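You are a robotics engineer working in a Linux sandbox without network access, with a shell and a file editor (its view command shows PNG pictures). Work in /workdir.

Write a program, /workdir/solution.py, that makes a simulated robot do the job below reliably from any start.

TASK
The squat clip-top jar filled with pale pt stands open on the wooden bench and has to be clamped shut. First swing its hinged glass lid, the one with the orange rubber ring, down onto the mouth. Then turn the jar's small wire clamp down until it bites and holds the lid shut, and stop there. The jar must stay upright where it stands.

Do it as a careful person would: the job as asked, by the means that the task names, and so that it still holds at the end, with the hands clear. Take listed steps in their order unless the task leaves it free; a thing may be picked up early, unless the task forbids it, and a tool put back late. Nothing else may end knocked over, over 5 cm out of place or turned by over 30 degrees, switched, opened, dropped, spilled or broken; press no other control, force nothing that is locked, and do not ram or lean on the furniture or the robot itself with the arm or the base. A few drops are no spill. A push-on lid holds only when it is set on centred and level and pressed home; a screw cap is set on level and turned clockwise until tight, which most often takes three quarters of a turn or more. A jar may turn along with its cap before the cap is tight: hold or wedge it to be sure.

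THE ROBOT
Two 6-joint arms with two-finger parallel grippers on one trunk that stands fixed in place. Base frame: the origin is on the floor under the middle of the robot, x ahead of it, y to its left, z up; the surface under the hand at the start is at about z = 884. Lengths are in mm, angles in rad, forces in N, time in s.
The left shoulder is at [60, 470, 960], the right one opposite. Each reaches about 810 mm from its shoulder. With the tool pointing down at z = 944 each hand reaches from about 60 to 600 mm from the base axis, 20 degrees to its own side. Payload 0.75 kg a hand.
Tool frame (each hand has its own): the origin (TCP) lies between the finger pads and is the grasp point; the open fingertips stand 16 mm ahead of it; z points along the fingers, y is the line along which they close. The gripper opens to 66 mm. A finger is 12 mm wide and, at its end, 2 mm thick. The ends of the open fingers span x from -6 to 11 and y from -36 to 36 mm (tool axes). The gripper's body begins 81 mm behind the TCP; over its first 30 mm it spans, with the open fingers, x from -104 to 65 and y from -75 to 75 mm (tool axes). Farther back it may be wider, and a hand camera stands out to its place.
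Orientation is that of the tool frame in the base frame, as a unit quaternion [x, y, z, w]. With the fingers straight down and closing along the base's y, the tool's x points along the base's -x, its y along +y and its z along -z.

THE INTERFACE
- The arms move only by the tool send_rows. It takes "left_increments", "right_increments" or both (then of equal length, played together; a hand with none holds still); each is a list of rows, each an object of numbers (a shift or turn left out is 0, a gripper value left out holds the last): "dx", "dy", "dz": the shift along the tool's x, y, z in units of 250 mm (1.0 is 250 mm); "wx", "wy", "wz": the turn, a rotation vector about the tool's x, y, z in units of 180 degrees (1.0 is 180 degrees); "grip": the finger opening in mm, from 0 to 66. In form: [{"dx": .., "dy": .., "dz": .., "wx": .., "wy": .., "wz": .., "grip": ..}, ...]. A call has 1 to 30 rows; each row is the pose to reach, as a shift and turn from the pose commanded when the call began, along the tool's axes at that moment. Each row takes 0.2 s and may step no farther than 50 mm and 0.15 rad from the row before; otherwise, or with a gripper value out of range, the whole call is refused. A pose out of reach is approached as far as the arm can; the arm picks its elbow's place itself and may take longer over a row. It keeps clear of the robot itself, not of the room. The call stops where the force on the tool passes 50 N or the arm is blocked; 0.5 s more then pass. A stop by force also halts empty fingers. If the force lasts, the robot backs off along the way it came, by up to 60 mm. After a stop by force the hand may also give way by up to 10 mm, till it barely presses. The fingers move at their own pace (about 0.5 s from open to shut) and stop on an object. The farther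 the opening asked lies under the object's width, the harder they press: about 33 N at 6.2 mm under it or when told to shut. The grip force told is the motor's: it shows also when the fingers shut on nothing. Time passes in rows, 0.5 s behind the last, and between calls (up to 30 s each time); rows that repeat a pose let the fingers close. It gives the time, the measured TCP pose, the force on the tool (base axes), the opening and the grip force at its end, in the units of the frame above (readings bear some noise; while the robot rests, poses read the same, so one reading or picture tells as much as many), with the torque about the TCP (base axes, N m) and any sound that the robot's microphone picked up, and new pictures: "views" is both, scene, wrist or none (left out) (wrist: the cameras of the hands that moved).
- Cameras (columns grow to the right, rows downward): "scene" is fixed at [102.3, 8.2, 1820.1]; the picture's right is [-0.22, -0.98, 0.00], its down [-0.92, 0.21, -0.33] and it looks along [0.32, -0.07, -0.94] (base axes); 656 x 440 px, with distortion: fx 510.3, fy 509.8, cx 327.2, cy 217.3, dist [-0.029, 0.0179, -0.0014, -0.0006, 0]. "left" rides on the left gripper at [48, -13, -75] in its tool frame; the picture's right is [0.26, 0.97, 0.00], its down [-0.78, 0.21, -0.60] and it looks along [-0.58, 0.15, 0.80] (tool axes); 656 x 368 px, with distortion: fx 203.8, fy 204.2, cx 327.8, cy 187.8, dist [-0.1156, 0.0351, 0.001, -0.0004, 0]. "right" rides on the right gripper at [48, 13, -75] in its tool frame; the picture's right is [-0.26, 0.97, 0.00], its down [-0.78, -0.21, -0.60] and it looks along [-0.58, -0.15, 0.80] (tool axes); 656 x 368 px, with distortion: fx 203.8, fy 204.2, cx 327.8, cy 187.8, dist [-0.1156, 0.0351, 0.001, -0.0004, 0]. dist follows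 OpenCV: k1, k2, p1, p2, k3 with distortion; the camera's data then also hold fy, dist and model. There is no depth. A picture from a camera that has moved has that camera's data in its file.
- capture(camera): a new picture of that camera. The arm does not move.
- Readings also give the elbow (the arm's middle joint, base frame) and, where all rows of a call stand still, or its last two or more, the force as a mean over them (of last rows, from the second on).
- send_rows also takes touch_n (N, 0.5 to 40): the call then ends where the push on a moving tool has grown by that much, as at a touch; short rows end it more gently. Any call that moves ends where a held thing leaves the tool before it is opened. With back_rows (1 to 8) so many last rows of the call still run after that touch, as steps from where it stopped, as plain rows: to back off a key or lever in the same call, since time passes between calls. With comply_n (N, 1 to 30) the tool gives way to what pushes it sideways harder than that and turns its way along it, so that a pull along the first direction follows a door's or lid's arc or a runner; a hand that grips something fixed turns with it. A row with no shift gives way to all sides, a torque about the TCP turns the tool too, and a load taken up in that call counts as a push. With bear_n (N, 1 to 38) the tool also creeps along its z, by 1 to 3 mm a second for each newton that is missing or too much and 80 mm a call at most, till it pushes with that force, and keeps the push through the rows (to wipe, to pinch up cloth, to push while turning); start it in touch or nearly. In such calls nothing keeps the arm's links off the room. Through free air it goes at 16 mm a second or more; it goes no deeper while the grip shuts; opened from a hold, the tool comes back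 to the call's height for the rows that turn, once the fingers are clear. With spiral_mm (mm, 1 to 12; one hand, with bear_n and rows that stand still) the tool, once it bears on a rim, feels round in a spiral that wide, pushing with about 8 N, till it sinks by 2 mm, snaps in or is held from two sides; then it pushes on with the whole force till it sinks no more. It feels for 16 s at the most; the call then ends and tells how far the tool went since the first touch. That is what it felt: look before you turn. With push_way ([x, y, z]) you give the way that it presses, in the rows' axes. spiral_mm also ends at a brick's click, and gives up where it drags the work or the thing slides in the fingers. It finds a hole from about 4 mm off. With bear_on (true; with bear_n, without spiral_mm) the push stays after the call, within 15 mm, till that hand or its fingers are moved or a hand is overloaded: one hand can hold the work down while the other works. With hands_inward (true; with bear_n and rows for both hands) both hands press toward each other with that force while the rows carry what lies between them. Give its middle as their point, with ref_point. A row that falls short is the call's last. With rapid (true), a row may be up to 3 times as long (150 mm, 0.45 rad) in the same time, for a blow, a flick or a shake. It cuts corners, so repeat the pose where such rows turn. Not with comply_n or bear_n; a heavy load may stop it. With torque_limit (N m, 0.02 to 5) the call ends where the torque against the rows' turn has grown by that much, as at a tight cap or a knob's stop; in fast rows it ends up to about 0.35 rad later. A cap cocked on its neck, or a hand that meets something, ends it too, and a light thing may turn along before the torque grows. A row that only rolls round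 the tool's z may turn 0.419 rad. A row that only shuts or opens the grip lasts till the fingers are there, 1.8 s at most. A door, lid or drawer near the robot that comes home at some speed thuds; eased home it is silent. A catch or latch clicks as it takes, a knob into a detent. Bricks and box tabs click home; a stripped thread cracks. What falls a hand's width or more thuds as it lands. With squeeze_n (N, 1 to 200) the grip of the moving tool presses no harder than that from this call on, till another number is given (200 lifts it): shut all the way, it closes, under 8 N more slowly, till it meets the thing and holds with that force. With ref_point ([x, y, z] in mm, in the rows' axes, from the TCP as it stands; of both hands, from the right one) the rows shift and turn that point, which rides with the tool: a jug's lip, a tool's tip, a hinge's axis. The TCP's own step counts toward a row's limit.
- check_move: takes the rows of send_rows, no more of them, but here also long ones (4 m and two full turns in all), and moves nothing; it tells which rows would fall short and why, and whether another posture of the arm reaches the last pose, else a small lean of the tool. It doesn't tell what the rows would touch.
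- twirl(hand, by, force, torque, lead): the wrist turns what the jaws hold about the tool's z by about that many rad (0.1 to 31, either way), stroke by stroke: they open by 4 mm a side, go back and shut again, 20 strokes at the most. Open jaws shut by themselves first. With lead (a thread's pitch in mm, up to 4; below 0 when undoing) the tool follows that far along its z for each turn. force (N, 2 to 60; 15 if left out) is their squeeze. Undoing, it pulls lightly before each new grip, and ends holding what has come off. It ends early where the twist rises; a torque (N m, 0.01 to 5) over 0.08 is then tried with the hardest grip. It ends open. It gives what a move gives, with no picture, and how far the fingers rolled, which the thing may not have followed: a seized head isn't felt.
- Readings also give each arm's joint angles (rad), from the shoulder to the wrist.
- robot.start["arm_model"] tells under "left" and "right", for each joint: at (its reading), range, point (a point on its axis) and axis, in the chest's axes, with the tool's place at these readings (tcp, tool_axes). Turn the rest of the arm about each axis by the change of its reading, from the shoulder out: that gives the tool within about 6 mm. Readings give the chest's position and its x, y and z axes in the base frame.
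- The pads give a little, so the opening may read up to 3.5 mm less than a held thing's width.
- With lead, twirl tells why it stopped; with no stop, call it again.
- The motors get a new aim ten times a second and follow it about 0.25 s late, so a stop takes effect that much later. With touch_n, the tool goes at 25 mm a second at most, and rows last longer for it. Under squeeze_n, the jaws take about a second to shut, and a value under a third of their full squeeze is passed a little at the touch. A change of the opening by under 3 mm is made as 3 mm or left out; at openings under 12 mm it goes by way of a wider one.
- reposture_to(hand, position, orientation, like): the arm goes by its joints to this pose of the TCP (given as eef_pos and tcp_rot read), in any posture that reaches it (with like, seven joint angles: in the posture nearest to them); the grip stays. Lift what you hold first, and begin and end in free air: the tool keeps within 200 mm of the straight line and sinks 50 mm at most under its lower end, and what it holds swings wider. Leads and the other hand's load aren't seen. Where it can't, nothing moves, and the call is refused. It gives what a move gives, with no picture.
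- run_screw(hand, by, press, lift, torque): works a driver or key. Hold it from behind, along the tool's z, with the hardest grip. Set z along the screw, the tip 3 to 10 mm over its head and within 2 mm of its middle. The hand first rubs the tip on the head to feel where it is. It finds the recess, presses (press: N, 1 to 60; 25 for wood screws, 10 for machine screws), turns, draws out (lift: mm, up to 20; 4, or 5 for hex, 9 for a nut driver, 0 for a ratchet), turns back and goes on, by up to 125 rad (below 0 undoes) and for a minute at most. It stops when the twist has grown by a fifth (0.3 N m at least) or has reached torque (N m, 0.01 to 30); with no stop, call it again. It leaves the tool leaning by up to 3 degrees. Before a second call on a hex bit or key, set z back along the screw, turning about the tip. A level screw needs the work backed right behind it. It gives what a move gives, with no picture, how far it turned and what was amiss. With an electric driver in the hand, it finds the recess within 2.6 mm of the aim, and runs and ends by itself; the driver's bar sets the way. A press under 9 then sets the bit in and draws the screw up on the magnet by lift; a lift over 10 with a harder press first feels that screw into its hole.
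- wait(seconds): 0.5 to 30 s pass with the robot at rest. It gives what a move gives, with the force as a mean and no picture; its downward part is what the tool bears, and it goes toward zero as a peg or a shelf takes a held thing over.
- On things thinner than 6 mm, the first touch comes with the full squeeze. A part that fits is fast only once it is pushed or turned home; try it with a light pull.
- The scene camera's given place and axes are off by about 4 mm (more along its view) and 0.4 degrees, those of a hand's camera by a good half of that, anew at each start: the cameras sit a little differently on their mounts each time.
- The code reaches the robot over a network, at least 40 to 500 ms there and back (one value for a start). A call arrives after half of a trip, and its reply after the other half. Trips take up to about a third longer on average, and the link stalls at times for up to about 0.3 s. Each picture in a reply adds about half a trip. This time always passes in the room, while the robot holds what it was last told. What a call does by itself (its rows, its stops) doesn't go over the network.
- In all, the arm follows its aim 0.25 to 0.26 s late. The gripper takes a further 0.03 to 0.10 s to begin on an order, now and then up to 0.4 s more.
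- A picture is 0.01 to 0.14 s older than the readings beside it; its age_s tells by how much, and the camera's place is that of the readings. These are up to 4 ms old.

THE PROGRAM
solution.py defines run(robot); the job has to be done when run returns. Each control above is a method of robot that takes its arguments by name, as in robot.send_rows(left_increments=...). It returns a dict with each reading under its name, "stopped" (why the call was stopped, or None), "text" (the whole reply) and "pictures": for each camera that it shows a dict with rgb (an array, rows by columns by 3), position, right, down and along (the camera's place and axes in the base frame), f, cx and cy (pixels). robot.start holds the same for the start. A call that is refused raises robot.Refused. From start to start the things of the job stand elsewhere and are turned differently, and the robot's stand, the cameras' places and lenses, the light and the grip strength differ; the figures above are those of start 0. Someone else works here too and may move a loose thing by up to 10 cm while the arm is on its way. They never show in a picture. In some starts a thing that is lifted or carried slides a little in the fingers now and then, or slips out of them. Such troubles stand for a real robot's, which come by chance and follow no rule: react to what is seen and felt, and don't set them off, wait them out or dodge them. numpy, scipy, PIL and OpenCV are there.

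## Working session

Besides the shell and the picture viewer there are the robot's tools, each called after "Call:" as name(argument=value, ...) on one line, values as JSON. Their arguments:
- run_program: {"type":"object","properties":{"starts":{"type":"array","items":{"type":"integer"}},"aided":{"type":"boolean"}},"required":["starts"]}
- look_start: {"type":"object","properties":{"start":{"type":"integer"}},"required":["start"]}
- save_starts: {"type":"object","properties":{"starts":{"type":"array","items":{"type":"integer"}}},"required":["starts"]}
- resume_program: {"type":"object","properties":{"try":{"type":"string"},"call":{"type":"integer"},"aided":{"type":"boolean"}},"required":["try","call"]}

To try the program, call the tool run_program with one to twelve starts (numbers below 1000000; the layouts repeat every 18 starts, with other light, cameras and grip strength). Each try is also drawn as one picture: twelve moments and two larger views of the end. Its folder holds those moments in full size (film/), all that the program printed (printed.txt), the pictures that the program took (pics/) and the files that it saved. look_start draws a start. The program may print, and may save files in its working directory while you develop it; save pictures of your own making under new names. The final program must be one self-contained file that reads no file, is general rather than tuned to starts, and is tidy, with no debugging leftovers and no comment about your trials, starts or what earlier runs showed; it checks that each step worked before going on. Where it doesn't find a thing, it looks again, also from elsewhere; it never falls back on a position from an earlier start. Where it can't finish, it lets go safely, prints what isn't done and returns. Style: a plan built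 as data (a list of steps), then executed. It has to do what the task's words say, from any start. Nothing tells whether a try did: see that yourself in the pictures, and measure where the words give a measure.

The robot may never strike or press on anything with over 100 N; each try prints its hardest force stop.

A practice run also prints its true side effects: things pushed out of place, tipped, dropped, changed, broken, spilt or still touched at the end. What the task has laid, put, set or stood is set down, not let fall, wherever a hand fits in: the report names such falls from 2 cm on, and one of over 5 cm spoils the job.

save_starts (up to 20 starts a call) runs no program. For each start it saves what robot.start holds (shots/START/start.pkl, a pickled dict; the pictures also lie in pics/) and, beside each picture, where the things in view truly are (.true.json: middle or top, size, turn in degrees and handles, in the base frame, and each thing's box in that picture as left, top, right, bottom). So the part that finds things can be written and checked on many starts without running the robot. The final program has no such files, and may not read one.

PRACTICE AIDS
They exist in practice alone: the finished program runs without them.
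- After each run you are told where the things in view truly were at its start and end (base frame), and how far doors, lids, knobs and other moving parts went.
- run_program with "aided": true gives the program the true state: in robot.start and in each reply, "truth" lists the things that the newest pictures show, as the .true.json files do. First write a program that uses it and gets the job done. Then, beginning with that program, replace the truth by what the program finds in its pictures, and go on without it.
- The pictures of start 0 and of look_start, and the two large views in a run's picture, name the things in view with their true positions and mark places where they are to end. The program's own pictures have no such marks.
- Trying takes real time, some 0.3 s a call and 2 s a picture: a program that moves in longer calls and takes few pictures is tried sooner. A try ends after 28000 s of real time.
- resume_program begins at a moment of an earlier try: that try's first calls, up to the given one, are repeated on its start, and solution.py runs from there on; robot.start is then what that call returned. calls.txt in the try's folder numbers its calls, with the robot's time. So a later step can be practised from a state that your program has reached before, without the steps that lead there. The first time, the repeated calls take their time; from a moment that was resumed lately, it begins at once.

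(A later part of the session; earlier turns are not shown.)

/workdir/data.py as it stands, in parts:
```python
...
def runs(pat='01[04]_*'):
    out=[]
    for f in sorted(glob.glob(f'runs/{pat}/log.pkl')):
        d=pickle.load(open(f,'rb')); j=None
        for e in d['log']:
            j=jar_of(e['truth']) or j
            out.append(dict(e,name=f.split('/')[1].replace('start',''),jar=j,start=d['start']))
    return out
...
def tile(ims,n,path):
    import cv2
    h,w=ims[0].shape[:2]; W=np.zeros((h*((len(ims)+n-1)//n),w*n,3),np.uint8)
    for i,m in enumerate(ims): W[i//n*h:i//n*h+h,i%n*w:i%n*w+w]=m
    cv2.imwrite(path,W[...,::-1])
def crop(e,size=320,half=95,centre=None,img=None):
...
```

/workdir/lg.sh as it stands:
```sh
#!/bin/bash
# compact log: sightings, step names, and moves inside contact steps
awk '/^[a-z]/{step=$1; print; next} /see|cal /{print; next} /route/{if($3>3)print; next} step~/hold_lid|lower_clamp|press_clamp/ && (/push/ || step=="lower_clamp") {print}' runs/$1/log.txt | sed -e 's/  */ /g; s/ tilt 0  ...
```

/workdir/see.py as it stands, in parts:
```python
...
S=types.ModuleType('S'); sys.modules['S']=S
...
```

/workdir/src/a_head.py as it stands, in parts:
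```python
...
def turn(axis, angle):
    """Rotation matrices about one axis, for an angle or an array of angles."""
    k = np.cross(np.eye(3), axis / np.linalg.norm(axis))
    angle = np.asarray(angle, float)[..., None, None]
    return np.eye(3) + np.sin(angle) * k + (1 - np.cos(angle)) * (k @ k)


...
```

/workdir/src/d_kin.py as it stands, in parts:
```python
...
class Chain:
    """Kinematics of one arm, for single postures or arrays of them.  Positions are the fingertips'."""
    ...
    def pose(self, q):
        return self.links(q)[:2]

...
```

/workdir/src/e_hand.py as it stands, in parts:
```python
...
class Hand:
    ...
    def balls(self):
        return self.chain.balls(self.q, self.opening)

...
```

Call:
run_program(starts=[19,18,20,21,22,24], aided=true)

```text
start 19: the program ran to its end; ended at 553 s after 220 calls; force stops 0; side effects: none; picture: runs/026_start19/film.png
truly, at the start (base frame, mm): clip jar lid middle [429.0, -6.0, 995.0], turned to 125.0 degrees (shut 0.0, open 125.0); clip jar clamp middle [569.0, -69.0, 940.0], turned to 80.0 degrees (shut 0.0, open 80.0); tomato middle [415.0, -315.0, 898.0], turned -121.0 degrees; pork pate clip jar middle [506.0, -40.0, 913.0], turned 66.0 degrees; juice bottle middle [568.0, 600.0, 983.0], turned -157.0 degrees; tomato middle [480.0, -292.0, 899.0], turned -91.0 degrees; tomato middle [428.0, -388.0, 898.0], turned 10.0 degrees; crown cap middle [565.0, 346.0, 878.0], turned -173.0 degrees; tomato middle [493.0, -360.0, 899.0], turned 176.0 degrees; crown capper ram middle [715.0, 466.0, 1200.0], slid to -0.0 (shut 0.0, open 42.0); crown cap middle [569.0, 309.0, 878.0], turned -173.0 degrees; tomato middle [545.0, -314.0, 900.0], turned 17.0 degrees; crown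 cap dish middle [585.0, 330.0, 880.0], turned -173.0 degrees; crown cap middle [601.0, 350.0, 878.0], turned -173.0 degrees; crown cap middle [606.0, 313.0, 878.0], turned -173.0 degrees; tomato middle [422.0, -458.0, 900.0], turned -169.0 degrees
truly, at the end (base frame, mm): clip jar lid middle [508.0, -43.0, 964.0], turned to -0.0 degrees (shut 0.0, open 125.0); clip jar clamp middle [549.0, -73.0, 922.0], turned to -0.0 degrees (shut 0.0, open 80.0); tomato middle [415.0, -315.0, 898.0], turned -121.0 degrees; tomato middle [428.0, -388.0, 898.0], turned 10.0 degrees; tomato middle [422.0, -458.0, 900.0], turned -169.0 degrees; tomato middle [480.0, -292.0, 899.0], turned -91.0 degrees; tomato middle [493.0, -360.0, 899.0], turned 176.0 degrees; tomato middle [484.0, -428.0, 900.0], turned -51.0 degrees; tomato tray middle [488.0, -427.0, 896.0], turned -83.0 degrees; tomato middle [488.0, -497.0, 899.0], turned 122.0 degrees; tomato middle [545.0, -314.0, 900.0], turned 17.0 degrees; tomato middle [467.0, -563.0, 899.0], turned 122.0 degrees; tomato middle [557.0, -413.0, 900.0], turned 58.0 degrees; tomato middle [556.0, -486.0, 901.0], turned -167.0 degrees; crown cap middle [565.0, 346.0, 878.0], turned -173.0 degrees; crown cap middle [569.0, 309.0, 878.0], turned -173.0 degrees
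truly, parts that move: clip jar lid turns from 0 (shut) to 125 (open) degrees: 125 at the start, -0 to 125 on the way, -0 at the end; clip jar clamp turns from 0 (shut) to 80 (open) degrees: 80 at the start, -0 to 80 on the way, -0 at the end; crown capper ram slides from 0 (shut) to 42 (open) mm: -0 at the start, -0 to -0 on the way, -0 at the end; cherry stoner plunger slides from 0 (shut) to 58 (open) mm: -0 at the start, -0 to -0 on the way, -0 at the end; walnut cracker lever turns from 0 (shut) to 77 (open) degrees: -0 at the start, -0 to -0 on the way, -0 at the end; tomato mill crank turns from 0 (shut) to 360 (open) degrees: -0 at the start, -0 to -0 on the way, -0 at the end
Letting go, could not press the clamp until it bites: its check failed.
Letting go, could not press the clamp until it bites: its check failed.
Letting go, could not press the clamp until it bites: its check failed.
Done: the lid is shut and the clamp has clicked home.

start 18: the program ran to its end; ended at 126 s after 62 calls; force stops 0; side effects: none; picture: runs/026_start18/film.png
truly, at the start (base frame, mm): clip jar lid middle [465.0, -146.0, 1008.0], turned to 125.0 degrees (shut 0.0, open 125.0); clip jar clamp middle [375.0, -22.0, 953.0], turned to 80.0 degrees (shut 0.0, open 80.0); tomato middle [357.0, -619.0, 912.0], turned 117.0 degrees; tomato middle [322.0, -511.0, 912.0], turned -174.0 degrees; juice bottle middle [555.0, 531.0, 996.0], turned -162.0 degrees; tomato middle [384.0, -555.0, 912.0], turned 117.0 degrees; wiping cloth middle [399.0, -755.0, 886.0], its own corners [[481.0, -652.0, 884.0], [303.0, -658.0, 884.0], [305.0, -857.0, 884.0], [503.0, -848.0, 884.0]], 97% lying open; tomato middle [465.0, -618.0, 912.0], turned 163.0 degrees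; tomato middle [386.0, -486.0, 913.0], turned -56.0 degrees; tomato middle [453.0, -550.0, 913.0], turned -171.0 degrees; tomato middle [333.0, -442.0, 911.0], turned 5.0 degrees; tomato tray middle [390.0, -485.0, 909.0], turned -88.0 degrees; tomato middle [460.0, -477.0, 912.0], turned 54.0 degrees; crown capper ram middle [690.0, 386.0, 1213.0], slid to -0.0 (shut 0.0, open 42.0); tomato middle [401.0, -419.0, 911.0], turned 172.0 degrees; tomato middle [326.0, -367.0, 911.0], turned -126.0 degrees
truly, at the end (base frame, mm): clip jar lid middle [417.0, -76.0, 977.0], turned to -0.0 degrees (shut 0.0, open 125.0); clip jar clamp middle [387.0, -34.0, 935.0], turned to 0.0 degrees (shut 0.0, open 80.0); tomato middle [320.0, -385.0, 911.0], turned -125.0 degrees; tomato middle [387.0, -366.0, 912.0], turned -95.0 degrees; tomato middle [329.0, -459.0, 911.0], turned 6.0 degrees; tomato middle [396.0, -435.0, 911.0], turned 173.0 degrees; tomato middle [451.0, -393.0, 912.0], turned 13.0 degrees; tomato middle [318.0, -529.0, 912.0], turned -173.0 degrees; tomato middle [382.0, -503.0, 913.0], turned -55.0 degrees; tomato tray middle [386.0, -502.0, 909.0], turned -87.0 degrees; tomato middle [456.0, -492.0, 912.0], turned 55.0 degrees; tomato middle [381.0, -571.0, 912.0], turned 118.0 degrees; tomato middle [450.0, -565.0, 914.0], turned -170.0 degrees; crown cap middle [530.0, 279.0, 891.0], turned -178.0 degrees; pork pate clip jar middle [417.0, -76.0, 926.0], turned -144.0 degrees; juice bottle middle [555.0, 531.0, 996.0], turned -162.0 degrees
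truly, parts that move: clip jar lid turns from 0 (shut) to 125 (open) degrees: 125 at the start, -0 to 125 on the way, -0 at the end; clip jar clamp turns from 0 (shut) to 80 (open) degrees: 80 at the start, 0 to 80 on the way, 0 at the end; crown capper ram slides from 0 (shut) to 42 (open) mm: -0 at the start, -0 to -0 on the way, -0 at the end; cherry stoner plunger slides from 0 (shut) to 58 (open) mm: -0 at the start, -0 to -0 on the way, -0 at the end; walnut cracker lever turns from 0 (shut) to 77 (open) degrees: -0 at the start, -0 to -0 on the way, -0 at the end; tomato mill crank turns from 0 (shut) to 360 (open) degrees: -0 at the start, -0 to -0 on the way, -0 at the end
Done: the lid is shut and the clamp has clicked home.

start 20: the program ran to its end; ended at 148 s after 67 calls; force stops 0; side effects: none; picture: runs/026_start20/film.png
truly, at the start (base frame, mm): clip jar lid middle [352.0, -64.0, 1010.0], turned to 125.0 degrees (shut 0.0, open 125.0); clip jar clamp middle [501.0, -27.0, 955.0], turned to 80.0 degrees (shut 0.0, open 80.0); pork pate clip jar middle [434.0, -44.0, 929.0], turned 104.0 degrees; walnut middle [500.0, 681.0, 907.0], turned -171.0 degrees; walnut middle [559.0, 670.0, 907.0], turned 166.0 degrees; walnut middle [534.0, 703.0, 907.0], turned 107.0 degrees; walnut middle [598.0, 663.0, 907.0], turned 138.0 degrees
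truly, at the end (base frame, mm): clip jar lid middle [434.0, -43.0, 980.0], turned to -0.0 degrees (shut 0.0, open 125.0); clip jar clamp middle [483.0, -30.0, 938.0], turned to -0.0 degrees (shut 0.0, open 80.0); tomato middle [363.0, -642.0, 913.0], turned -134.0 degrees; tomato middle [431.0, -634.0, 915.0], turned -104.0 degrees; pork pate clip jar middle [434.0, -43.0, 929.0], turned 104.0 degrees
truly, parts that move: clip jar lid turns from 0 (shut) to 125 (open) degrees: 125 at the start, -0 to 125 on the way, -0 at the end; clip jar clamp turns from 0 (shut) to 80 (open) degrees: 80 at the start, -0 to 80 on the way, -0 at the end; crown capper ram slides from 0 (shut) to 42 (open) mm: -0 at the start, -0 to -0 on the way, -0 at the end; cherry stoner plunger slides from 0 (shut) to 58 (open) mm: -0 at the start, -0 to -0 on the way, -0 at the end
Done: the lid is shut and the clamp has clicked home.

start 21: the program ran to its end; ended at 159 s after 67 calls; force stops 0; side effects: none; picture: runs/026_start21/film.png
truly, at the start (base frame, mm): clip jar lid middle [461.0, -94.0, 1012.0], turned to 125.0 degrees (shut 0.0, open 125.0); clip jar clamp middle [441.0, 59.0, 957.0], turned to 80.0 degrees (shut 0.0, open 80.0); wiping cloth middle [392.0, -594.0, 891.0], its own corners [[483.0, -499.0, 888.0], [305.0, -488.0, 888.0], [288.0, -686.0, 889.0], [486.0, -697.0, 889.0]], 97% lying open; pork pate clip jar middle [450.0, -10.0, 930.0], turned -172.0 degrees; tomato middle [363.0, -454.0, 916.0], turned 111.0 degrees; tomato middle [470.0, -463.0, 916.0], turned 157.0 degrees; tomato middle [396.0, -393.0, 916.0], turned 111.0 degrees; tomato middle [338.0, -343.0, 916.0], turned -180.0 degrees; tomato middle [356.0, -201.0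, 915.0], turned -131.0 degrees; tomato middle [465.0, -394.0, 918.0], turned -177.0 degrees; tomato middle [425.0, -190.0, 916.0], turned -102.0 degrees; tomato middle [405.0, -325.0, 917.0], turned -61.0 degrees; tomato tray middle [409.0, -324.0, 913.0], turned -94.0 degrees
truly, at the end (base frame, mm): clip jar lid middle [451.0, -11.0, 981.0], turned to -0.0 degrees (shut 0.0, open 125.0); clip jar clamp middle [445.0, 40.0, 939.0], turned to -0.0 degrees (shut 0.0, open 80.0); tomato middle [338.0, -343.0, 916.0], turned -180.0 degrees; tomato middle [356.0, -275.0, 915.0], turned 0.0 degrees; tomato middle [396.0, -393.0, 916.0], turned 111.0 degrees; tomato middle [405.0, -325.0, 917.0], turned -61.0 degrees; tomato middle [363.0, -454.0, 916.0], turned 111.0 degrees; tomato tray middle [409.0, -324.0, 913.0], turned -94.0 degrees; tomato middle [356.0, -201.0, 915.0], turned -131.0 degrees; tomato middle [426.0, -259.0, 915.0], turned 166.0 degrees; tomato middle [465.0, -394.0, 918.0], turned -177.0 degrees; tomato middle [479.0, -322.0, 916.0], turned 48.0 degrees; tomato middle [425.0, -190.0, 916.0], turned -102.0 degrees; tomato middle [470.0, -463.0, 916.0], turned 157.0 degrees; tomato middle [485.0, -224.0, 916.0], turned 7.0 degrees; wiping cloth middle [392.0, -594.0, 891.0], its own corners [[483.0, -499.0, 888.0], [305.0, -488.0, 888.0], [288.0, -686.0, 889.0], [486.0, -697.0, 889.0]], 97% lying open
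truly, parts that move: clip jar lid turns from 0 (shut) to 125 (open) degrees: 125 at the start, -0 to 125 on the way, -0 at the end; clip jar clamp turns from 0 (shut) to 80 (open) degrees: 80 at the start, -0 to 80 on the way, -0 at the end; cherry stoner plunger slides from 0 (shut) to 58 (open) mm: -0 at the start, -0 to -0 on the way, -0 at the end; tomato mill crank turns from 0 (shut) to 360 (open) degrees: -0 at the start, -0 to -0 on the way, -0 at the end
Done: the lid is shut and the clamp has clicked home.

start 22: the program ran to its end; ended at 119 s after 60 calls; force stops 0; side effects: none; picture: runs/026_start22/film.png
truly, at the start (base frame, mm): clip jar lid middle [379.0, -62.0, 1011.0], turned to 125.0 degrees (shut 0.0, open 125.0); clip jar clamp middle [491.0, 42.0, 956.0], turned to 80.0 degrees (shut 0.0, open 80.0); pork pate clip jar middle [440.0, -5.0, 930.0], turned 133.0 degrees; tomato middle [410.0, -344.0, 914.0], turned -123.0 degrees; tomato middle [476.0, -323.0, 916.0], turned -93.0 degrees; tomato middle [421.0, -418.0, 915.0], turned 8.0 degrees; tomato middle [487.0, -391.0, 915.0], turned 175.0 degrees; tomato middle [540.0, -347.0, 916.0], turned 16.0 degrees; crown cap middle [581.0, 275.0, 894.0], turned -175.0 degrees
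truly, at the end (base frame, mm): clip jar lid middle [440.0, -5.0, 981.0], turned to -0.0 degrees (shut 0.0, open 125.0); clip jar clamp middle [478.0, 30.0, 939.0], turned to -0.0 degrees (shut 0.0, open 80.0); tomato middle [410.0, -344.0, 914.0], turned -123.0 degrees; tomato middle [421.0, -418.0, 915.0], turned 8.0 degrees; tomato middle [413.0, -488.0, 916.0], turned -171.0 degrees; tomato middle [476.0, -323.0, 916.0], turned -93.0 degrees; tomato middle [487.0, -391.0, 915.0], turned 175.0 degrees; tomato middle [476.0, -459.0, 916.0], turned -53.0 degrees; tomato tray middle [480.0, -458.0, 913.0], turned -85.0 degrees; tomato middle [540.0, -347.0, 916.0], turned 16.0 degrees; tomato middle [478.0, -528.0, 916.0], turned 120.0 degrees; tomato middle [549.0, -446.0, 916.0], turned 57.0 degrees; tomato middle [455.0, -593.0, 915.0], turned 120.0 degrees; tomato middle [546.0, -519.0, 917.0], turned -168.0 degrees; crown cap middle [578.0, 312.0, 894.0], turned -175.0 degrees; juice bottle middle [589.0, 566.0, 1000.0], turned -159.0 degrees
truly, parts that move: clip jar lid turns from 0 (shut) to 125 (open) degrees: 125 at the start, -0 to 125 on the way, -0 at the end; clip jar clamp turns from 0 (shut) to 80 (open) degrees: 80 at the start, -0 to 80 on the way, -0 at the end; cherry stoner plunger slides from 0 (shut) to 58 (open) mm: -0 at the start, -0 to -0 on the way, -0 at the end; walnut cracker lever turns from 0 (shut) to 77 (open) degrees: -0 at the start, -0 to -0 on the way, -0 at the end
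Done: the lid is shut and the clamp has clicked home.

start 24: the program ran to its end; ended at 132 s after 65 calls; force stops 0; side effects: none; picture: runs/026_start24/film.png
truly, at the start (base frame, mm): clip jar lid middle [560.0, -91.0, 1007.0], turned to 125.0 degrees (shut 0.0, open 125.0); clip jar clamp middle [445.0, 10.0, 952.0], turned to 80.0 degrees (shut 0.0, open 80.0); tomato middle [320.0, -648.0, 912.0], turned -180.0 degrees; tomato middle [338.0, -580.0, 911.0], turned 0.0 degrees; tomato middle [378.0, -698.0, 912.0], turned 111.0 degrees; tomato middle [387.0, -629.0, 912.0], turned -61.0 degrees; tomato middle [345.0, -758.0, 911.0], turned 111.0 degrees; tomato tray middle [390.0, -629.0, 909.0], turned -94.0 degrees; tomato middle [339.0, -505.0, 910.0], turned -131.0 degrees; tomato middle [408.0, -563.0, 911.0], turned 166.0 degrees; tomato middle [447.0, -699.0, 913.0], turned -177.0 degrees; tomato middle [461.0, -627.0, 912.0], turned 48.0 degrees; tomato middle [407.0, -494.0, 912.0], turned -102.0 degrees; tomato middle [452.0, -768.0, 911.0], turned 157.0 degrees; tomato middle [467.0, -528.0, 912.0], turned 7.0 degrees; pork pate clip jar middle [497.0, -35.0, 926.0], turned -131.0 degrees
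truly, at the end (base frame, mm): clip jar lid middle [502.0, -36.0, 977.0], turned to -0.0 degrees (shut 0.0, open 125.0); clip jar clamp middle [462.0, -3.0, 935.0], turned to -0.0 degrees (shut 0.0, open 80.0); tomato middle [339.0, -505.0, 910.0], turned -131.0 degrees; tomato middle [407.0, -494.0, 912.0], turned -102.0 degrees; tomato middle [338.0, -580.0, 911.0], turned 0.0 degrees; tomato middle [408.0, -563.0, 911.0], turned 166.0 degrees; tomato middle [467.0, -528.0, 912.0], turned 7.0 degrees; tomato middle [320.0, -648.0, 912.0], turned -180.0 degrees; tomato middle [387.0, -629.0, 912.0], turned -61.0 degrees; tomato tray middle [390.0, -629.0, 909.0], turned -94.0 degrees; kernel bowl middle [590.0, -411.0, 906.0], turned 176.0 degrees; tomato middle [461.0, -627.0, 912.0], turned 48.0 degrees; juice bottle middle [655.0, 366.0, 996.0], turned -168.0 degrees
truly, parts that move: clip jar lid turns from 0 (shut) to 125 (open) degrees: 125 at the start, -0 to 125 on the way, -0 at the end; clip jar clamp turns from 0 (shut) to 80 (open) degrees: 80 at the start, -0 to 80 on the way, -0 at the end; cherry stoner plunger slides from 0 (shut) to 58 (open) mm: -0 at the start, -0 to -0 on the way, -0 at the end; crown capper ram slides from 0 (shut) to 42 (open) mm: -0 at the start, -0 to -0 on the way, -0 at the end; walnut cracker lever turns from 0 (shut) to 77 (open) degrees: -0 at the start, -0 to -0 on the way, -0 at the end
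Done: the lid is shut and the clamp has clicked home.
```

```bash
cd /workdir && ./lg.sh 026_start19 | awk '/^find_jar/{n++} n==1' | cut -c1-230
```

```text
find_jar
 see scene 0.75 1.00 0.87 0.40 0.35 [515 -42 964] yaw 66 lid 125 clamp 79 0.992 [-0 0 1] [0.1 0 0 ]
take_bearings
 see scene 0.78 1.00 0.87 0.39 0.45 [516 -42 964] yaw 66 lid 125 clamp 79 0.991 [-0 0 1] [ 0.1 0 -0 ]
 see left 0.85 0.99 0.76 0.61 0.87 [514 -40 961] yaw 66 lid 125 clamp 79 0.991 [ 5 3 19] [-6.9 2.9 1.8]
 cal left [-2.7 -1.2 1.2 6.5 -2 1.1] [ 2 -3 3] total [ 7 1 22]
 see scene 0.78 0.99 0.87 0.39 0.47 [515 -43 963] yaw 66 lid 125 clamp 79 0.991 [0 0 1] [0.1 0 0 ]
 see right 0.84 0.98 0.65 0.62 0.85 [510 -43 963] yaw 66 lid 125 clamp 79 0.992 [ 6 -1 -1] [-0.6 0.1 -3 ]
 cal right [ 0.1 -0.1 0.2 -1.2 -0.9 2.2] [7 0 1] total [11 -1 -0]
face_lid
 see scene 0.78 1.00 0.84 0.42 0.45 [515 -43 963] yaw 66 lid 125 clamp 79 0.991 [ 0 -0 1] [0.1 0 0 ]
 see right 0.84 0.97 0.54 0.65 0.88 [512 -42 963] yaw 66 lid 125 clamp 80 0.992 [ 2 -1 1] [-0.2 0.2 -0.7]
 cal right [ 0.1 0 0 -1.4 -0.9 2.7] [ 5 -0 1] total [10 -2 0]
reach_behind_lid
 see scene 0.78 1.00 0.84 0.42 0.45 [516 -43 963] yaw 66 lid 125 clamp 79 0.991 [-0 0 1] [ 0.1 0 -0 ]
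 see left 0.81 0.99 0.50 0.67 0.74 [515 -41 961] yaw 66 lid 125 clamp 81 0.992 [ 0 -4 5] [-0.3 0 -1.3]
 cal left [-2.8 -0.6 -0.1 6.8 -0.7 0.9] [ 1 -2 3] total [20 6 26]
 see scene 0.78 1.00 0.88 0.40 0.46 [516 -43 963] yaw 66 lid 125 clamp 80 0.991 [-0 0 1] [0.1 0 0 ]
 see right 0.84 0.98 0.59 0.68 0.83 [512 -43 963] yaw 66 lid 125 clamp 79 0.992 [ 1 -0 0] [-0.3 0.3 -0.2]
 cal right [ 0 0.2 -0.2 -1.4 -0.8 2.9] [4 0 1] total [11 -2 0]
swing_lid
 see scene 0.61 0.75 0.49 0.52 0.47 [512 -42 963] yaw 65 lid 1 clamp 78 0.990 [ 0 -0 3] [0.1 0.3 0 ]
 see right 0.63 0.67 0.34 0.54 0.83 [512 -42 963] yaw 65 lid -1 clamp 80 0.992 [-0 -0 0] [-0.1 -0.1 0.2]
 cal right [ 0 0.2 -0.3 -1.5 -0.7 2.8] [-0 -0 1] total [ 6 -2 -0]
face_jar
 see scene 0.64 0.75 0.49 0.49 0.65 [511 -42 963] yaw 66 lid 1 clamp 79 0.990 [ 0 -0 4] [ 0.1 0.3 -0 ]
 see right 0.60 0.71 0.23 0.70 0.57 [513 -43 961] yaw 65 lid -1 clamp 78 0.992 [-1 1 1] [-0.4 0.9 0.6]
 cal right [ 0.1 0.5 -0.8 -1.5 -0.1 2.9] [-3 2 2] total [1 1 1]
 see scene 0.64 0.75 0.50 0.48 0.64 [511 -42 963] yaw 66 lid 1 clamp 78 0.990 [ 0 -0 4] [ 0.1 0.3 -0 ]
 see left 0.66 0.87 0.27 0.48 0.60 [511 -41 961] yaw 66 lid 0 clamp 85 0.992 [-1 -2 2] [-0.3 -0.8 -1.5]
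 cal left [-2.6 -0.6 -0.4 6.5 -0.6 0.3] [-1 -1 2] total [15 7 20]
reach_over_lid
 see scene 0.62 0.73 0.47 0.47 0.62 [512 -42 962] yaw 66 lid 1 clamp 81 0.990 [-0 0 3] [0.1 0.3 0 ]
 see right 0.60 0.72 0.23 0.65 0.56 [513 -43 961] yaw 66 lid -1 clamp 81 0.991 [-1 1 1] [-0.5 0.3 0.8]
 cal right [ 0.2 0.6 -1.1 -1.6 0.2 2.9] [-2 1 3] total [3 0 2]
hold_lid
 46 l7 tip[-5,-6,21] miss[-1,-2,0] f[-9,4,13] push[0,0,-12] | clamp 79.9 jar [506, -40, 913] yaw 66
 47 l4 tip[-3,-6,22] miss[1,1,1] f[13,-5,27] push[0,0,-20] | clamp 79.9 jar [506, -41, 913] yaw 66
lower_clamp
 see scene 0.58 0.69 0.48 0.49 0.47 [512 -42 962] yaw 65 lid 0 clamp 80 0.990 [-0 0 3] [0.1 0.2 0 ]
 see right 0.56 0.66 0.25 0.58 0.55 [514 -44 961] yaw 65 lid -1 clamp 80 0.992 [-1 1 1] [-0.4 0.3 0.4]
 cal right [ 0.2 0.7 -1.4 -1.7 0.5 2.9] [-2 2 2] total [2 1 1]
 50 r4 tip[17,-63,76] miss[-1,-1,-1] f[-7,-9,-3] | clamp 79.9 jar [506, -41, 913] yaw 66
 51 r7 tip[81,2,13] miss[-1,0,0] f[-20,-26,-7] | clamp 79.9 jar [506, -41, 913] yaw 66
 52 r12 tip[78,4,-22] miss[0,2,-5] f[6,9,6] | clamp 65.1 jar [506, -41, 913] yaw 66
 53 r7 tip[75,3,-37] miss[-2,1,-5] f[9,13,-1] | clamp 39.5 jar [506, -41, 913] yaw 66
 54 r6 tip[70,1,-52] miss[-1,-1,-9] f[20,25,0] | clamp 22.2 jar [506, -41, 913] yaw 66
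 55 r4 tip[65,3,-50] miss[-1,0,-3] f[19,24,0] | clamp 15.1 jar [506, -41, 913] yaw 66
press_clamp
 56 l5 tip[-4,-6,22] miss[1,0,1] f[-8,3,23] push[2,0,-22] r5 tip[65,2,-49] miss[2,0,-4] f[20,23,-3] push[-5,0,0] | clamp 15.2 jar [506, -41, 913] yaw 66
 57 l5 tip[-5,-7,22] miss[1,0,1] f[-9,3,24] push[3,0,-24] r5 tip[64,0,-49] miss[1,-2,-5] f[6,1,-8] push[-8,0,0] | clamp 14.7 jar [506, -41, 913] yaw 65
 58 l5 tip[-5,-7,22] miss[0,-1,1] f[0,0,28] push[6,0,-26] r5 tip[61,3,-43] miss[0,-1,0] f[-9,-25,-3] push[-13,0,0] | clamp 13.5 jar [506, -41, 913] yaw 65
 59 l5 tip[-5,-8,23] miss[0,-1,1] f[-10,3,29] push[9,0,-29] r5 tip[61,2,-44] miss[1,-1,1] f[17,6,8] push[-19,0,0] | clamp 6.5 jar [505, -41, 913] yaw 65
 60 l5 tip[-3,-4,23] miss[3,3,1] f[0,0,33] push[12,0,-30] r5 tip[46,8,-44] miss[-13,5,3] f[2,-11,1] push[-25,0,0] | clamp 6.7 jar [495, -31, 913] yaw 65
 61 l7 tip[-3,-4,22] miss[3,3,0] f[11,-2,18] push[0,0,-15] r7 tip[57,6,-43] miss[-2,3,3] f[-12,-15,-2] | clamp 6.7 jar [495, -31, 913] yaw 65
```

View /workdir/runs/026_start18/film.png

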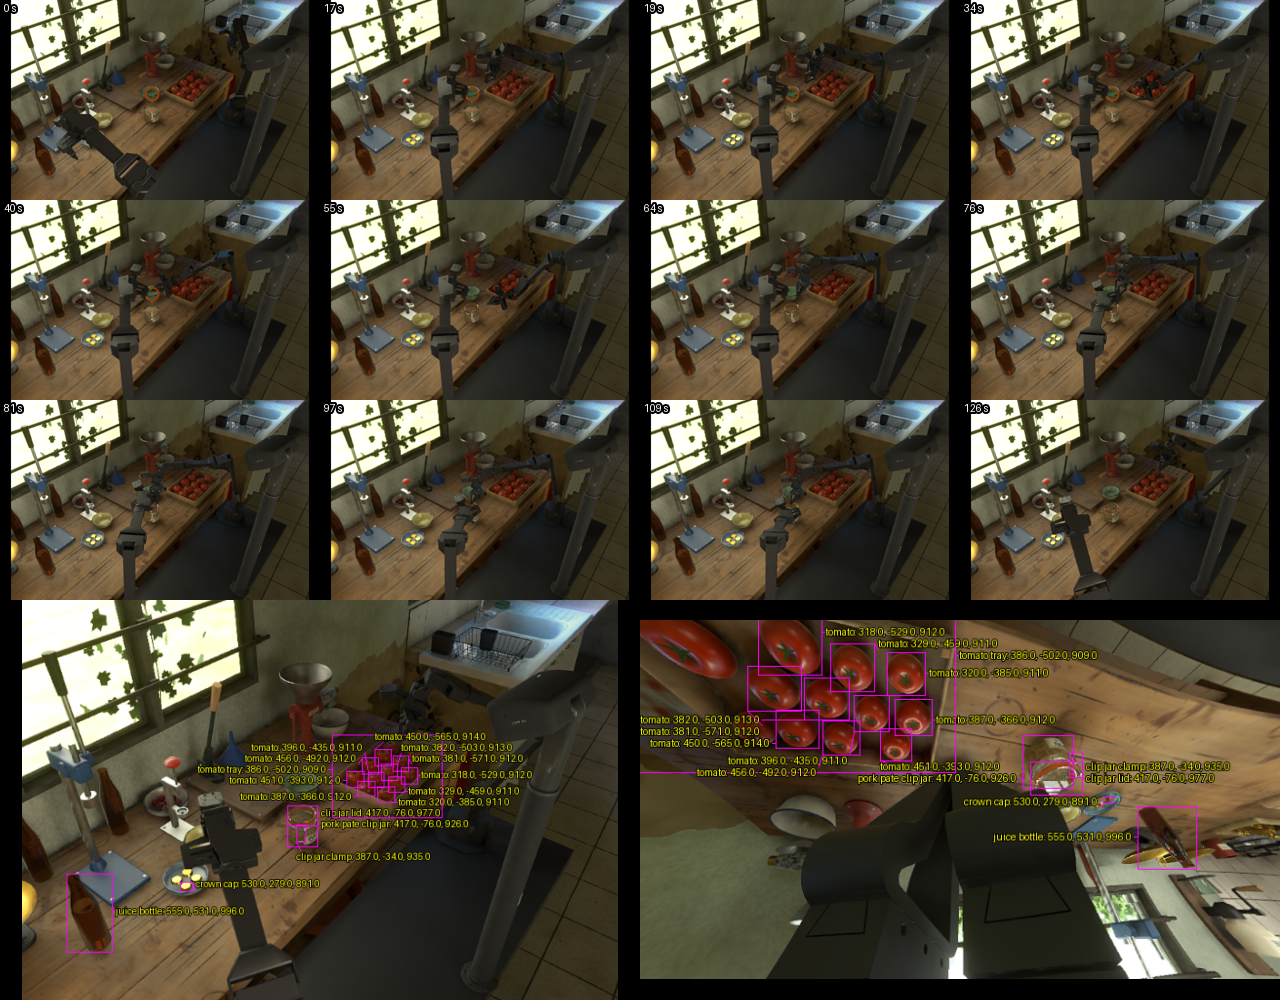

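```bash
cd /workdir && cat > t17.py <<'EOF'
from see import *
import sys
np.set_printoptions(precision=0,suppress=True,linewidth=200)
d=pickle.load(open(f'runs/{sys.argv[1]}/log.pkl','rb')); c=S.Chain(d['start'],'right')
print([t for t in d['start']['truth'] if 'tray' in t['name']])
for s in d['states']:
    q=np.array(s[1]['right_joint angles'])[S.JOINTS]; b=c.balls(q,s[1]['right_finger_gap']); low=b[:,2]-S.RADII; i=low.argmin()
    if s[0] in('face_lid','reach_behind_lid','swing_lid','face_jar'): print(s[0],i,b[i],round(low[i]),np.array(s[1]['right_ft_force']),c.pose(q)[1][2]*100)
EOF
python3 t17.py 026_start18; ./lg.sh 026_start18 | grep "cal right"; ./lg.sh 026_start19 | awk '/^find_jar/{n++} /^[a-z]/{s=$1} n>1 && s=="press_clamp"' | cut -c1-230
```

```text
[{'name': 'tomato tray', 'centre': [390.0, -485.0, 909.0], 'size': [360.0, 230.0, 50.0], 'yaw': -88.0, 'tilt': 0, 'foot_top_z': [884.0, 935.0]}]
face_lid 6 [ 337. -113. 1165.] 1159 [-10. -14. -13.] [-39.  -2. -92.]
face_lid 18 [ 379. -390.  987.] 951 [14.  4. -5.] [ 50.  85. -16.]
face_lid 18 [ 372. -390.  986.] 950 [14.  2. -4.] [ 52.  84. -16.]
face_lid 18 [ 386. -392.  991.] 955 [-13.  -1.   2.] [ 48.  86. -15.]
face_lid 18 [ 370. -388.  988.] 952 [15.  2. -6.] [ 52.  84. -16.]
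face_lid 18 [ 377. -391.  991.] 955 [-13.  -1.   2.] [ 50.  85. -15.]
reach_behind_lid 18 [ 377. -391.  991.] 955 [-12.  -2.   0.] [ 50.  85. -15.]
reach_behind_lid 18 [ 512. -356.  975.] 939 [-16.  -4.   2.] [ 52.  84. -15.]
swing_lid 18 [ 444. -261. 1003.] 967 [ 3. -0.  5.] [ 52.  84. -16.]
swing_lid 18 [ 429. -243.  983.] 947 [ 5. -1.  9.] [ 51.  84. -15.]
swing_lid 18 [ 422. -246. 1007.] 971 [11. 10. -6.] [ 52.  84. -17.]
swing_lid 18 [ 373. -330.  955.] 919 [12. 12. -3.] [ 50.  85. -15.]
face_jar 0 [ 400. -111. 1053.] 1047 [-14. -11.  -6.] [-42.  30. -86.]
face_jar 0 [ 424. -130. 1045.] 1039 [-12.  -9.  -7.] [-43.  29. -86.]
face_jar 0 [ 424. -130. 1045.] 1039 [-12. -10.  -6.] [-43.  29. -86.]
face_jar 0 [ 421. -129. 1043.] 1037 [17. 12.  6.] [-43.  31. -85.]
face_jar 0 [ 437. -140. 1044.] 1038 [-16. -10.  -8.] [-42.  29. -86.]
face_jar 0 [ 419. -127. 1049.] 1043 [17. 13.  7.] [-44.  32. -84.]
face_jar 0 [ 429. -134. 1049.] 1043 [-12. -12.  -7.] [-43.  30. -85.]
 cal right [ 0.8 -0 0.1 -1.9 -0.7 0.3] [3 3 1] total [5 5 3]
 cal right [ 1 0.3 -0.4 -2.4 -0.4 -0.1] [ 2 2 -1] total [-6 10 -6]
 cal right [ 0.9 0.3 -0.4 -2.7 -0.5 0.4] [ 5 -0 -1] total [ 7 1 -3]
press_clamp
 107 l5 tip[-2,-4,25] miss[0,0,0] f[5,-1,27] push[2,0,-22] r5 tip[64,1,-45] miss[1,-1,-4] f[20,25,-1] push[-5,0,0] | clamp 6.7 jar [495, -31, 913] yaw 65
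 108 l5 tip[-1,-3,25] miss[1,1,0] f[-4,2,26] push[4,0,-24] r5 tip[64,1,-44] miss[2,-2,-5] f[6,1,-10] push[-8,0,0] | clamp 6.7 jar [494, -31, 913] yaw 65
 109 l5 tip[-1,-3,25] miss[1,1,0] f[-26,8,20] push[6,0,-26] r5 tip[60,2,-37] miss[-2,-2,2] f[-9,-22,-3] push[-13,0,0] | clamp 6.7 jar [494, -31, 913] yaw 65
 110 l5 tip[0,-2,25] miss[2,2,0] f[-2,0,28] push[9,0,-29] r5 tip[55,5,-37] miss[-3,0,5] f[15,9,9] push[-19,0,0] | clamp 6.6 jar [491, -27, 913] yaw 64
 111 l5 tip[2,2,24] miss[4,6,-1] f[-7,2,29] push[11,0,-30] r5 tip[40,7,-36] miss[-13,5,10] f[15,11,1] push[-25,0,0] | clamp 6.7 jar [481, -17, 913] yaw 61
 112 l7 tip[1,1,23] miss[3,5,-2] f[9,-2,19] push[0,0,-15] r7 tip[48,4,-38] miss[-5,2,8] f[3,4,-1] | clamp 6.7 jar [481, -16, 913] yaw 61
press_clamp
 158 l5 tip[23,-11,25] miss[1,-1,0] f[-10,2,22] push[2,0,-22] r5 tip[67,1,-53] miss[1,-1,-4] f[16,23,-3] push[-5,0,0] | clamp 6.7 jar [486, -21, 913] yaw 61
 159 l5 tip[24,-10,25] miss[1,0,1] f[-13,2,25] push[4,0,-24] r5 tip[66,0,-53] miss[1,-3,-5] f[2,-7,-7] push[-8,0,0] | clamp 6.7 jar [486, -21, 913] yaw 61
 160 l5 tip[23,-10,25] miss[1,0,1] f[-18,2,25] push[6,0,-26] r5 tip[64,2,-49] miss[0,-3,-2] f[-4,-25,-3] push[-13,0,0] | clamp 6.8 jar [486, -21, 913] yaw 61
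 161 l5 tip[25,-7,23] miss[2,3,-1] f[-18,4,27] push[9,0,-29] r5 tip[55,6,-45] miss[-7,1,2] f[9,1,3] push[-19,0,0] | clamp 6.8 jar [481, -16, 913] yaw 61
 162 l5 tip[24,-9,23] miss[1,1,-1] f[-16,3,32] push[11,0,-30] r5 tip[54,5,-46] miss[1,2,6] f[28,25,2] push[-25,0,0] | clamp 6.6 jar [480, -16, 913] yaw 61
 163 l5 tip[24,-9,23] miss[1,1,-1] f[-24,4,30] push[15,0,-30] r5 tip[53,4,-46] miss[1,3,9] f[29,23,8] push[-31,0,0] | clamp 6.6 jar [479, -16, 913] yaw 60
 164 l5 tip[23,-9,21] miss[0,0,-3] f[-7,-1,31] push[18,0,-30] r5 tip[44,3,-46] miss[-7,3,11] f[20,3,9] push[-37,0,0] | clamp 5.4 jar [474, -9, 913] yaw 55
 165 l7 tip[23,-10,21] miss[0,0,-3] f[-8,2,16] push[0,0,-15] r7 tip[48,-1,-55] miss[-3,-1,2] f[4,7,6] | clamp 6.7 jar [474, -9, 913] yaw 54
press_clamp
 211 l5 tip[-1,-3,24] miss[1,0,-1] f[-30,3,14] push[2,0,-22] r5 tip[60,2,-48] miss[-2,0,-2] f[4,6,-6] push[-5,0,0] | clamp 6.1 jar [508, -42, 913] yaw 54
 212 l5 tip[-2,-3,24] miss[0,0,0] f[-1,-1,26] push[4,0,-24] r5 tip[59,1,-45] miss[2,0,0] f[18,29,1] push[-8,0,0] | clamp 5 jar [508, -42, 913] yaw 54
 213 l5 tip[-2,-3,25] miss[0,0,0] f[-24,3,21] push[6,0,-26] r5 tip[57,1,-42] miss[0,-1,4] f[-4,-26,-2] push[-13,0,0] | clamp 4.3 jar [507, -42, 913] yaw 53
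 214 l5 tip[-2,-3,25] miss[0,0,0] f[-5,0,32] push[9,0,-29] r5 tip[56,1,-47] miss[0,-2,2] f[-1,-26,-3] push[-19,0,0] | clamp -0 jar [507, -42, 913] yaw 53 tilt 0 ['heard: click']
```

```bash
cd /workdir && awk '/^find_jar/{n++} /^[a-z]/{s=$1} n>1 && (s=="put_back"||s=="hold_lid"||(s=="lower_clamp"&&n>2))' runs/026_start19/log.txt | sed 's/  */ /g' | cut -c1-200; python3 - <<'EOF'
from see import *
np.set_printoptions(precision=2,suppress=True,linewidth=200)
d=pickle.load(open(f'runs/026_start19/log.pkl','rb')); C={k:S.Chain(d['start'],k) for k in S.SIDES}
C['left'].bias=np.radians([-2.6,-.6,-.4,6.5,-.6,.3]); C['right'].bias=np.radians([.2,.3,-.4,-1.6,0,2.9])
last=None
for s in d['states']:
    if s[0]=='press_clamp' and last!='press_clamp':
        W=S.turn(S.UP,s[3]['yaw'])
        for k in S.SIDES:
            q=np.array(s[1][k+'_joint angles'])[S.JOINTS]; print(k,q,(W.T@C[k].pose(q)[1]).T.ravel())
    last=s[0]
ims=[]
for e in runs('026_start19'):
    if e['tag']=='lower_clamp': ims.append(crop(e,330,120)[0])
tile(ims,4,'pics/v.png')
EOF
```

```text
hold_lid
 94 l10 tip[-3,-4,24] miss[0,0,2] f[7,-3,8] | lid -0 clamp 6.7 jar [495, -31, 913] yaw 65 tilt 0 []
 95 l7 tip[-2,-4,24] miss[1,0,3] f[3,0,17] push[0,0,-12] | lid -0 clamp 6.7 jar [495, -31, 913] yaw 65 tilt 0 []
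 96 l4 tip[-2,-5,24] miss[0,-1,0] f[-2,1,21] push[0,0,-20] | lid -0 clamp 6.7 jar [495, -31, 913] yaw 65 tilt 0 []
put_back
 97 l11 tip[17,-6,25] miss[2,1,1] f[-24,7,14] push[7,-1,-20] | lid -0 clamp 6.7 jar [495, -31, 913] yaw 65 tilt 0 []
 98 l4 tip[-2,-4,25] miss[1,0,1] f[-13,3,17] push[0,0,-20] | lid -0 clamp 6.7 jar [495, -31, 913] yaw 65 tilt 0 []
hold_lid
 145 l10 tip[-1,-5,24] miss[1,-1,3] f[5,-2,8] | lid -0 clamp 6.7 jar [481, -17, 913] yaw 61 tilt 0 []
 146 l7 tip[-1,-5,24] miss[1,-1,3] f[0,-1,16] push[0,0,-12] | lid -0 clamp 6.7 jar [481, -17, 913] yaw 61 tilt 0 []
 147 l4 tip[0,-6,23] miss[0,-1,-1] f[11,-3,26] push[0,0,-20] | lid -0 clamp 6.7 jar [481, -17, 913] yaw 61 tilt 0 []
put_back
 148 l23 tip[39,-12,24] miss[2,1,0] f[-26,7,14] push[7,-1,-20] | lid -0 clamp 6.7 jar [486, -21, 913] yaw 61 tilt 0 []
 149 l4 tip[-1,-5,25] miss[0,0,0] f[10,-4,28] push[0,0,-20] | lid -0 clamp 6.7 jar [486, -21, 913] yaw 61 tilt 0 []
lower_clamp
 see scene 0.53 0.72 0.41 0.48 0.26 [497. -27. 959.] yaw 61 lid 1 clamp 7 size 0.990 [ 1. -1. 2.] [-0.1 -0. 0. ]
 see right 0.59 0.57 0.39 0.56 0.83 [492. -25. 960.] yaw 61 lid -1 clamp 7 size 0.991 [ 2. -1. -0.] [ 0. -0.2 -0.1]
 cal right [-0.2 1.1 -1.8 -0.8 1.7 1.5] [ 6. -3. -0.] total [ 8. -3. -2.]
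 152 r4 tip[19,-61,70] miss[0,0,-2] f[-10,-18,-7] | lid -0 clamp 6.7 jar [486, -21, 913] yaw 61 tilt 0 []
 route right 0.0 2
 153 r9 tip[82,3,6] miss[0,0,-2] f[-14,-24,-4] | lid -0 clamp 6.7 jar [486, -21, 913] yaw 61 tilt 0 []
 154 r12 tip[78,4,-28] miss[0,2,-7] f[0,1,0] | lid -0 clamp 6.7 jar [486, -21, 913] yaw 61 tilt 0 []
 155 r7 tip[76,3,-40] miss[0,1,-3] f[8,12,3] | lid -0 clamp 6.7 jar [486, -21, 913] yaw 61 tilt 0 []
 156 r6 tip[69,3,-56] miss[-1,0,-10] f[15,24,0] | lid -0 clamp 6.7 jar [486, -21, 913] yaw 61 tilt 0 []
 157 r4 tip[67,3,-53] miss[2,1,-2] f[17,25,-2] | lid -0 clamp 6.7 jar [486, -21, 913] yaw 61 tilt 0 []
hold_lid
 198 l10 tip[-2,-1,24] miss[1,1,3] f[5,0,6] | lid -0 clamp 6.7 jar [475, -9, 913] yaw 54 tilt 0 []
 199 l7 tip[-2,-3,24] miss[1,-1,3] f[15,0,21] push[0,0,-12] | lid -0 clamp 6.7 jar [475, -10, 913] yaw 54 tilt 0 []
 200 l4 tip[-1,-3,24] miss[1,0,0] f[9,0,24] push[0,0,-20] | lid -0 clamp 6.7 jar [475, -10, 913] yaw 54 tilt 0 []
put_back
 201 l30 tip[46,-7,24] miss[1,-1,1] f[-31,4,12] push[7,0,-20] | lid -0 clamp 6.7 jar [507, -42, 913] yaw 53 tilt 0 []
 202 l4 tip[-1,-3,24] miss[1,0,-1] f[-22,3,13] push[0,0,-20] | lid -0 clamp 6.7 jar [508, -42, 913] yaw 54 tilt 0 []
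lower_clamp
 see scene 0.51 0.71 0.42 0.50 0.12 [513. -43. 956.] yaw 52 lid 0 clamp 57 size 0.988 [ 0. -0. 2.] [ 0.1 0.2 -0. ]
 see right 0.44 0.68 0.16 0.53 0.01 [511. -45. 956.] yaw 50 lid -1 clamp 58 size 0.989 [ 0. 1. -0.] [-0.3 0.1 -0. ]
 cal right [-0. 1.3 -1.4 -0.7 1.2 2.1] [2. 2. 0.] total [ 4. 1. -6.]
 205 r4 tip[1,-44,76] miss[-2,0,2] f[-3,-9,-2] | lid -0 clamp 6.7 jar [508, -42, 913] yaw 54 tilt 0 []
 route right 0.0 2
 206 r12 tip[80,6,-8] miss[-1,4,-20] f[14,29,3] | lid -0 clamp 6.7 jar [508, -42, 913] yaw 54 tilt 0 []
 207 r12 tip[77,3,-28] miss[0,1,-9] f[15,31,3] | lid -0 clamp 6.7 jar [508, -42, 913] yaw 54 tilt 0 []
 208 r7 tip[75,1,-45] miss[0,-1,-12] f[17,34,1] | lid -0 clamp 6.7 jar [508, -42, 913] yaw 54 tilt 0 []
 209 r5 tip[68,2,-47] miss[-1,0,-4] f[15,33,1] | lid -0 clamp 6.7 jar [508, -42, 913] yaw 54 tilt 0 []
 210 r4 tip[63,2,-48] miss[-1,0,-2] f[15,32,0] | lid -0 clamp 6.7 jar [508, -42, 913] yaw 54 tilt 0 []
left [ 0.82  0.63  1.15  0.42  0.56 -1.73] [ 0.31  0.86 -0.4   0.72  0.06  0.69  0.62 -0.5  -0.6 ]
right [ 0.52  0.77  0.98  0.57  0.95 -2.58] [ 0.99  0.12 -0.01  0.09 -0.78 -0.62 -0.08  0.61 -0.79]
left [ 0.81  0.72  0.93  0.27  0.79 -1.61] [ 0.27  0.9  -0.35  0.78  0.01  0.63  0.57 -0.44 -0.7 ]
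right [ 0.54  0.72  1.05  0.57  0.93 -2.61] [ 0.98  0.2   0.01  0.16 -0.77 -0.61 -0.12  0.6  -0.79]
left [ 0.81  0.72  0.93  0.26  0.79 -1.6 ] [ 0.23  0.91 -0.35  0.78  0.04  0.63  0.58 -0.42 -0.7 ]
right [ 0.56  0.73  1.07  0.58  0.91 -2.61] [ 0.97  0.24 -0.    0.19 -0.77 -0.61 -0.15  0.59 -0.79]
left [ 0.82  0.82  0.68  0.16  1.05 -1.49] [ 0.03  0.95 -0.31  0.83  0.15  0.54  0.56 -0.28 -0.78]
right [ 0.47  0.84  0.84  0.65  1.2  -2.37] [ 0.92  0.27 -0.3   0.08 -0.84 -0.53 -0.39  0.47 -0.79]
```

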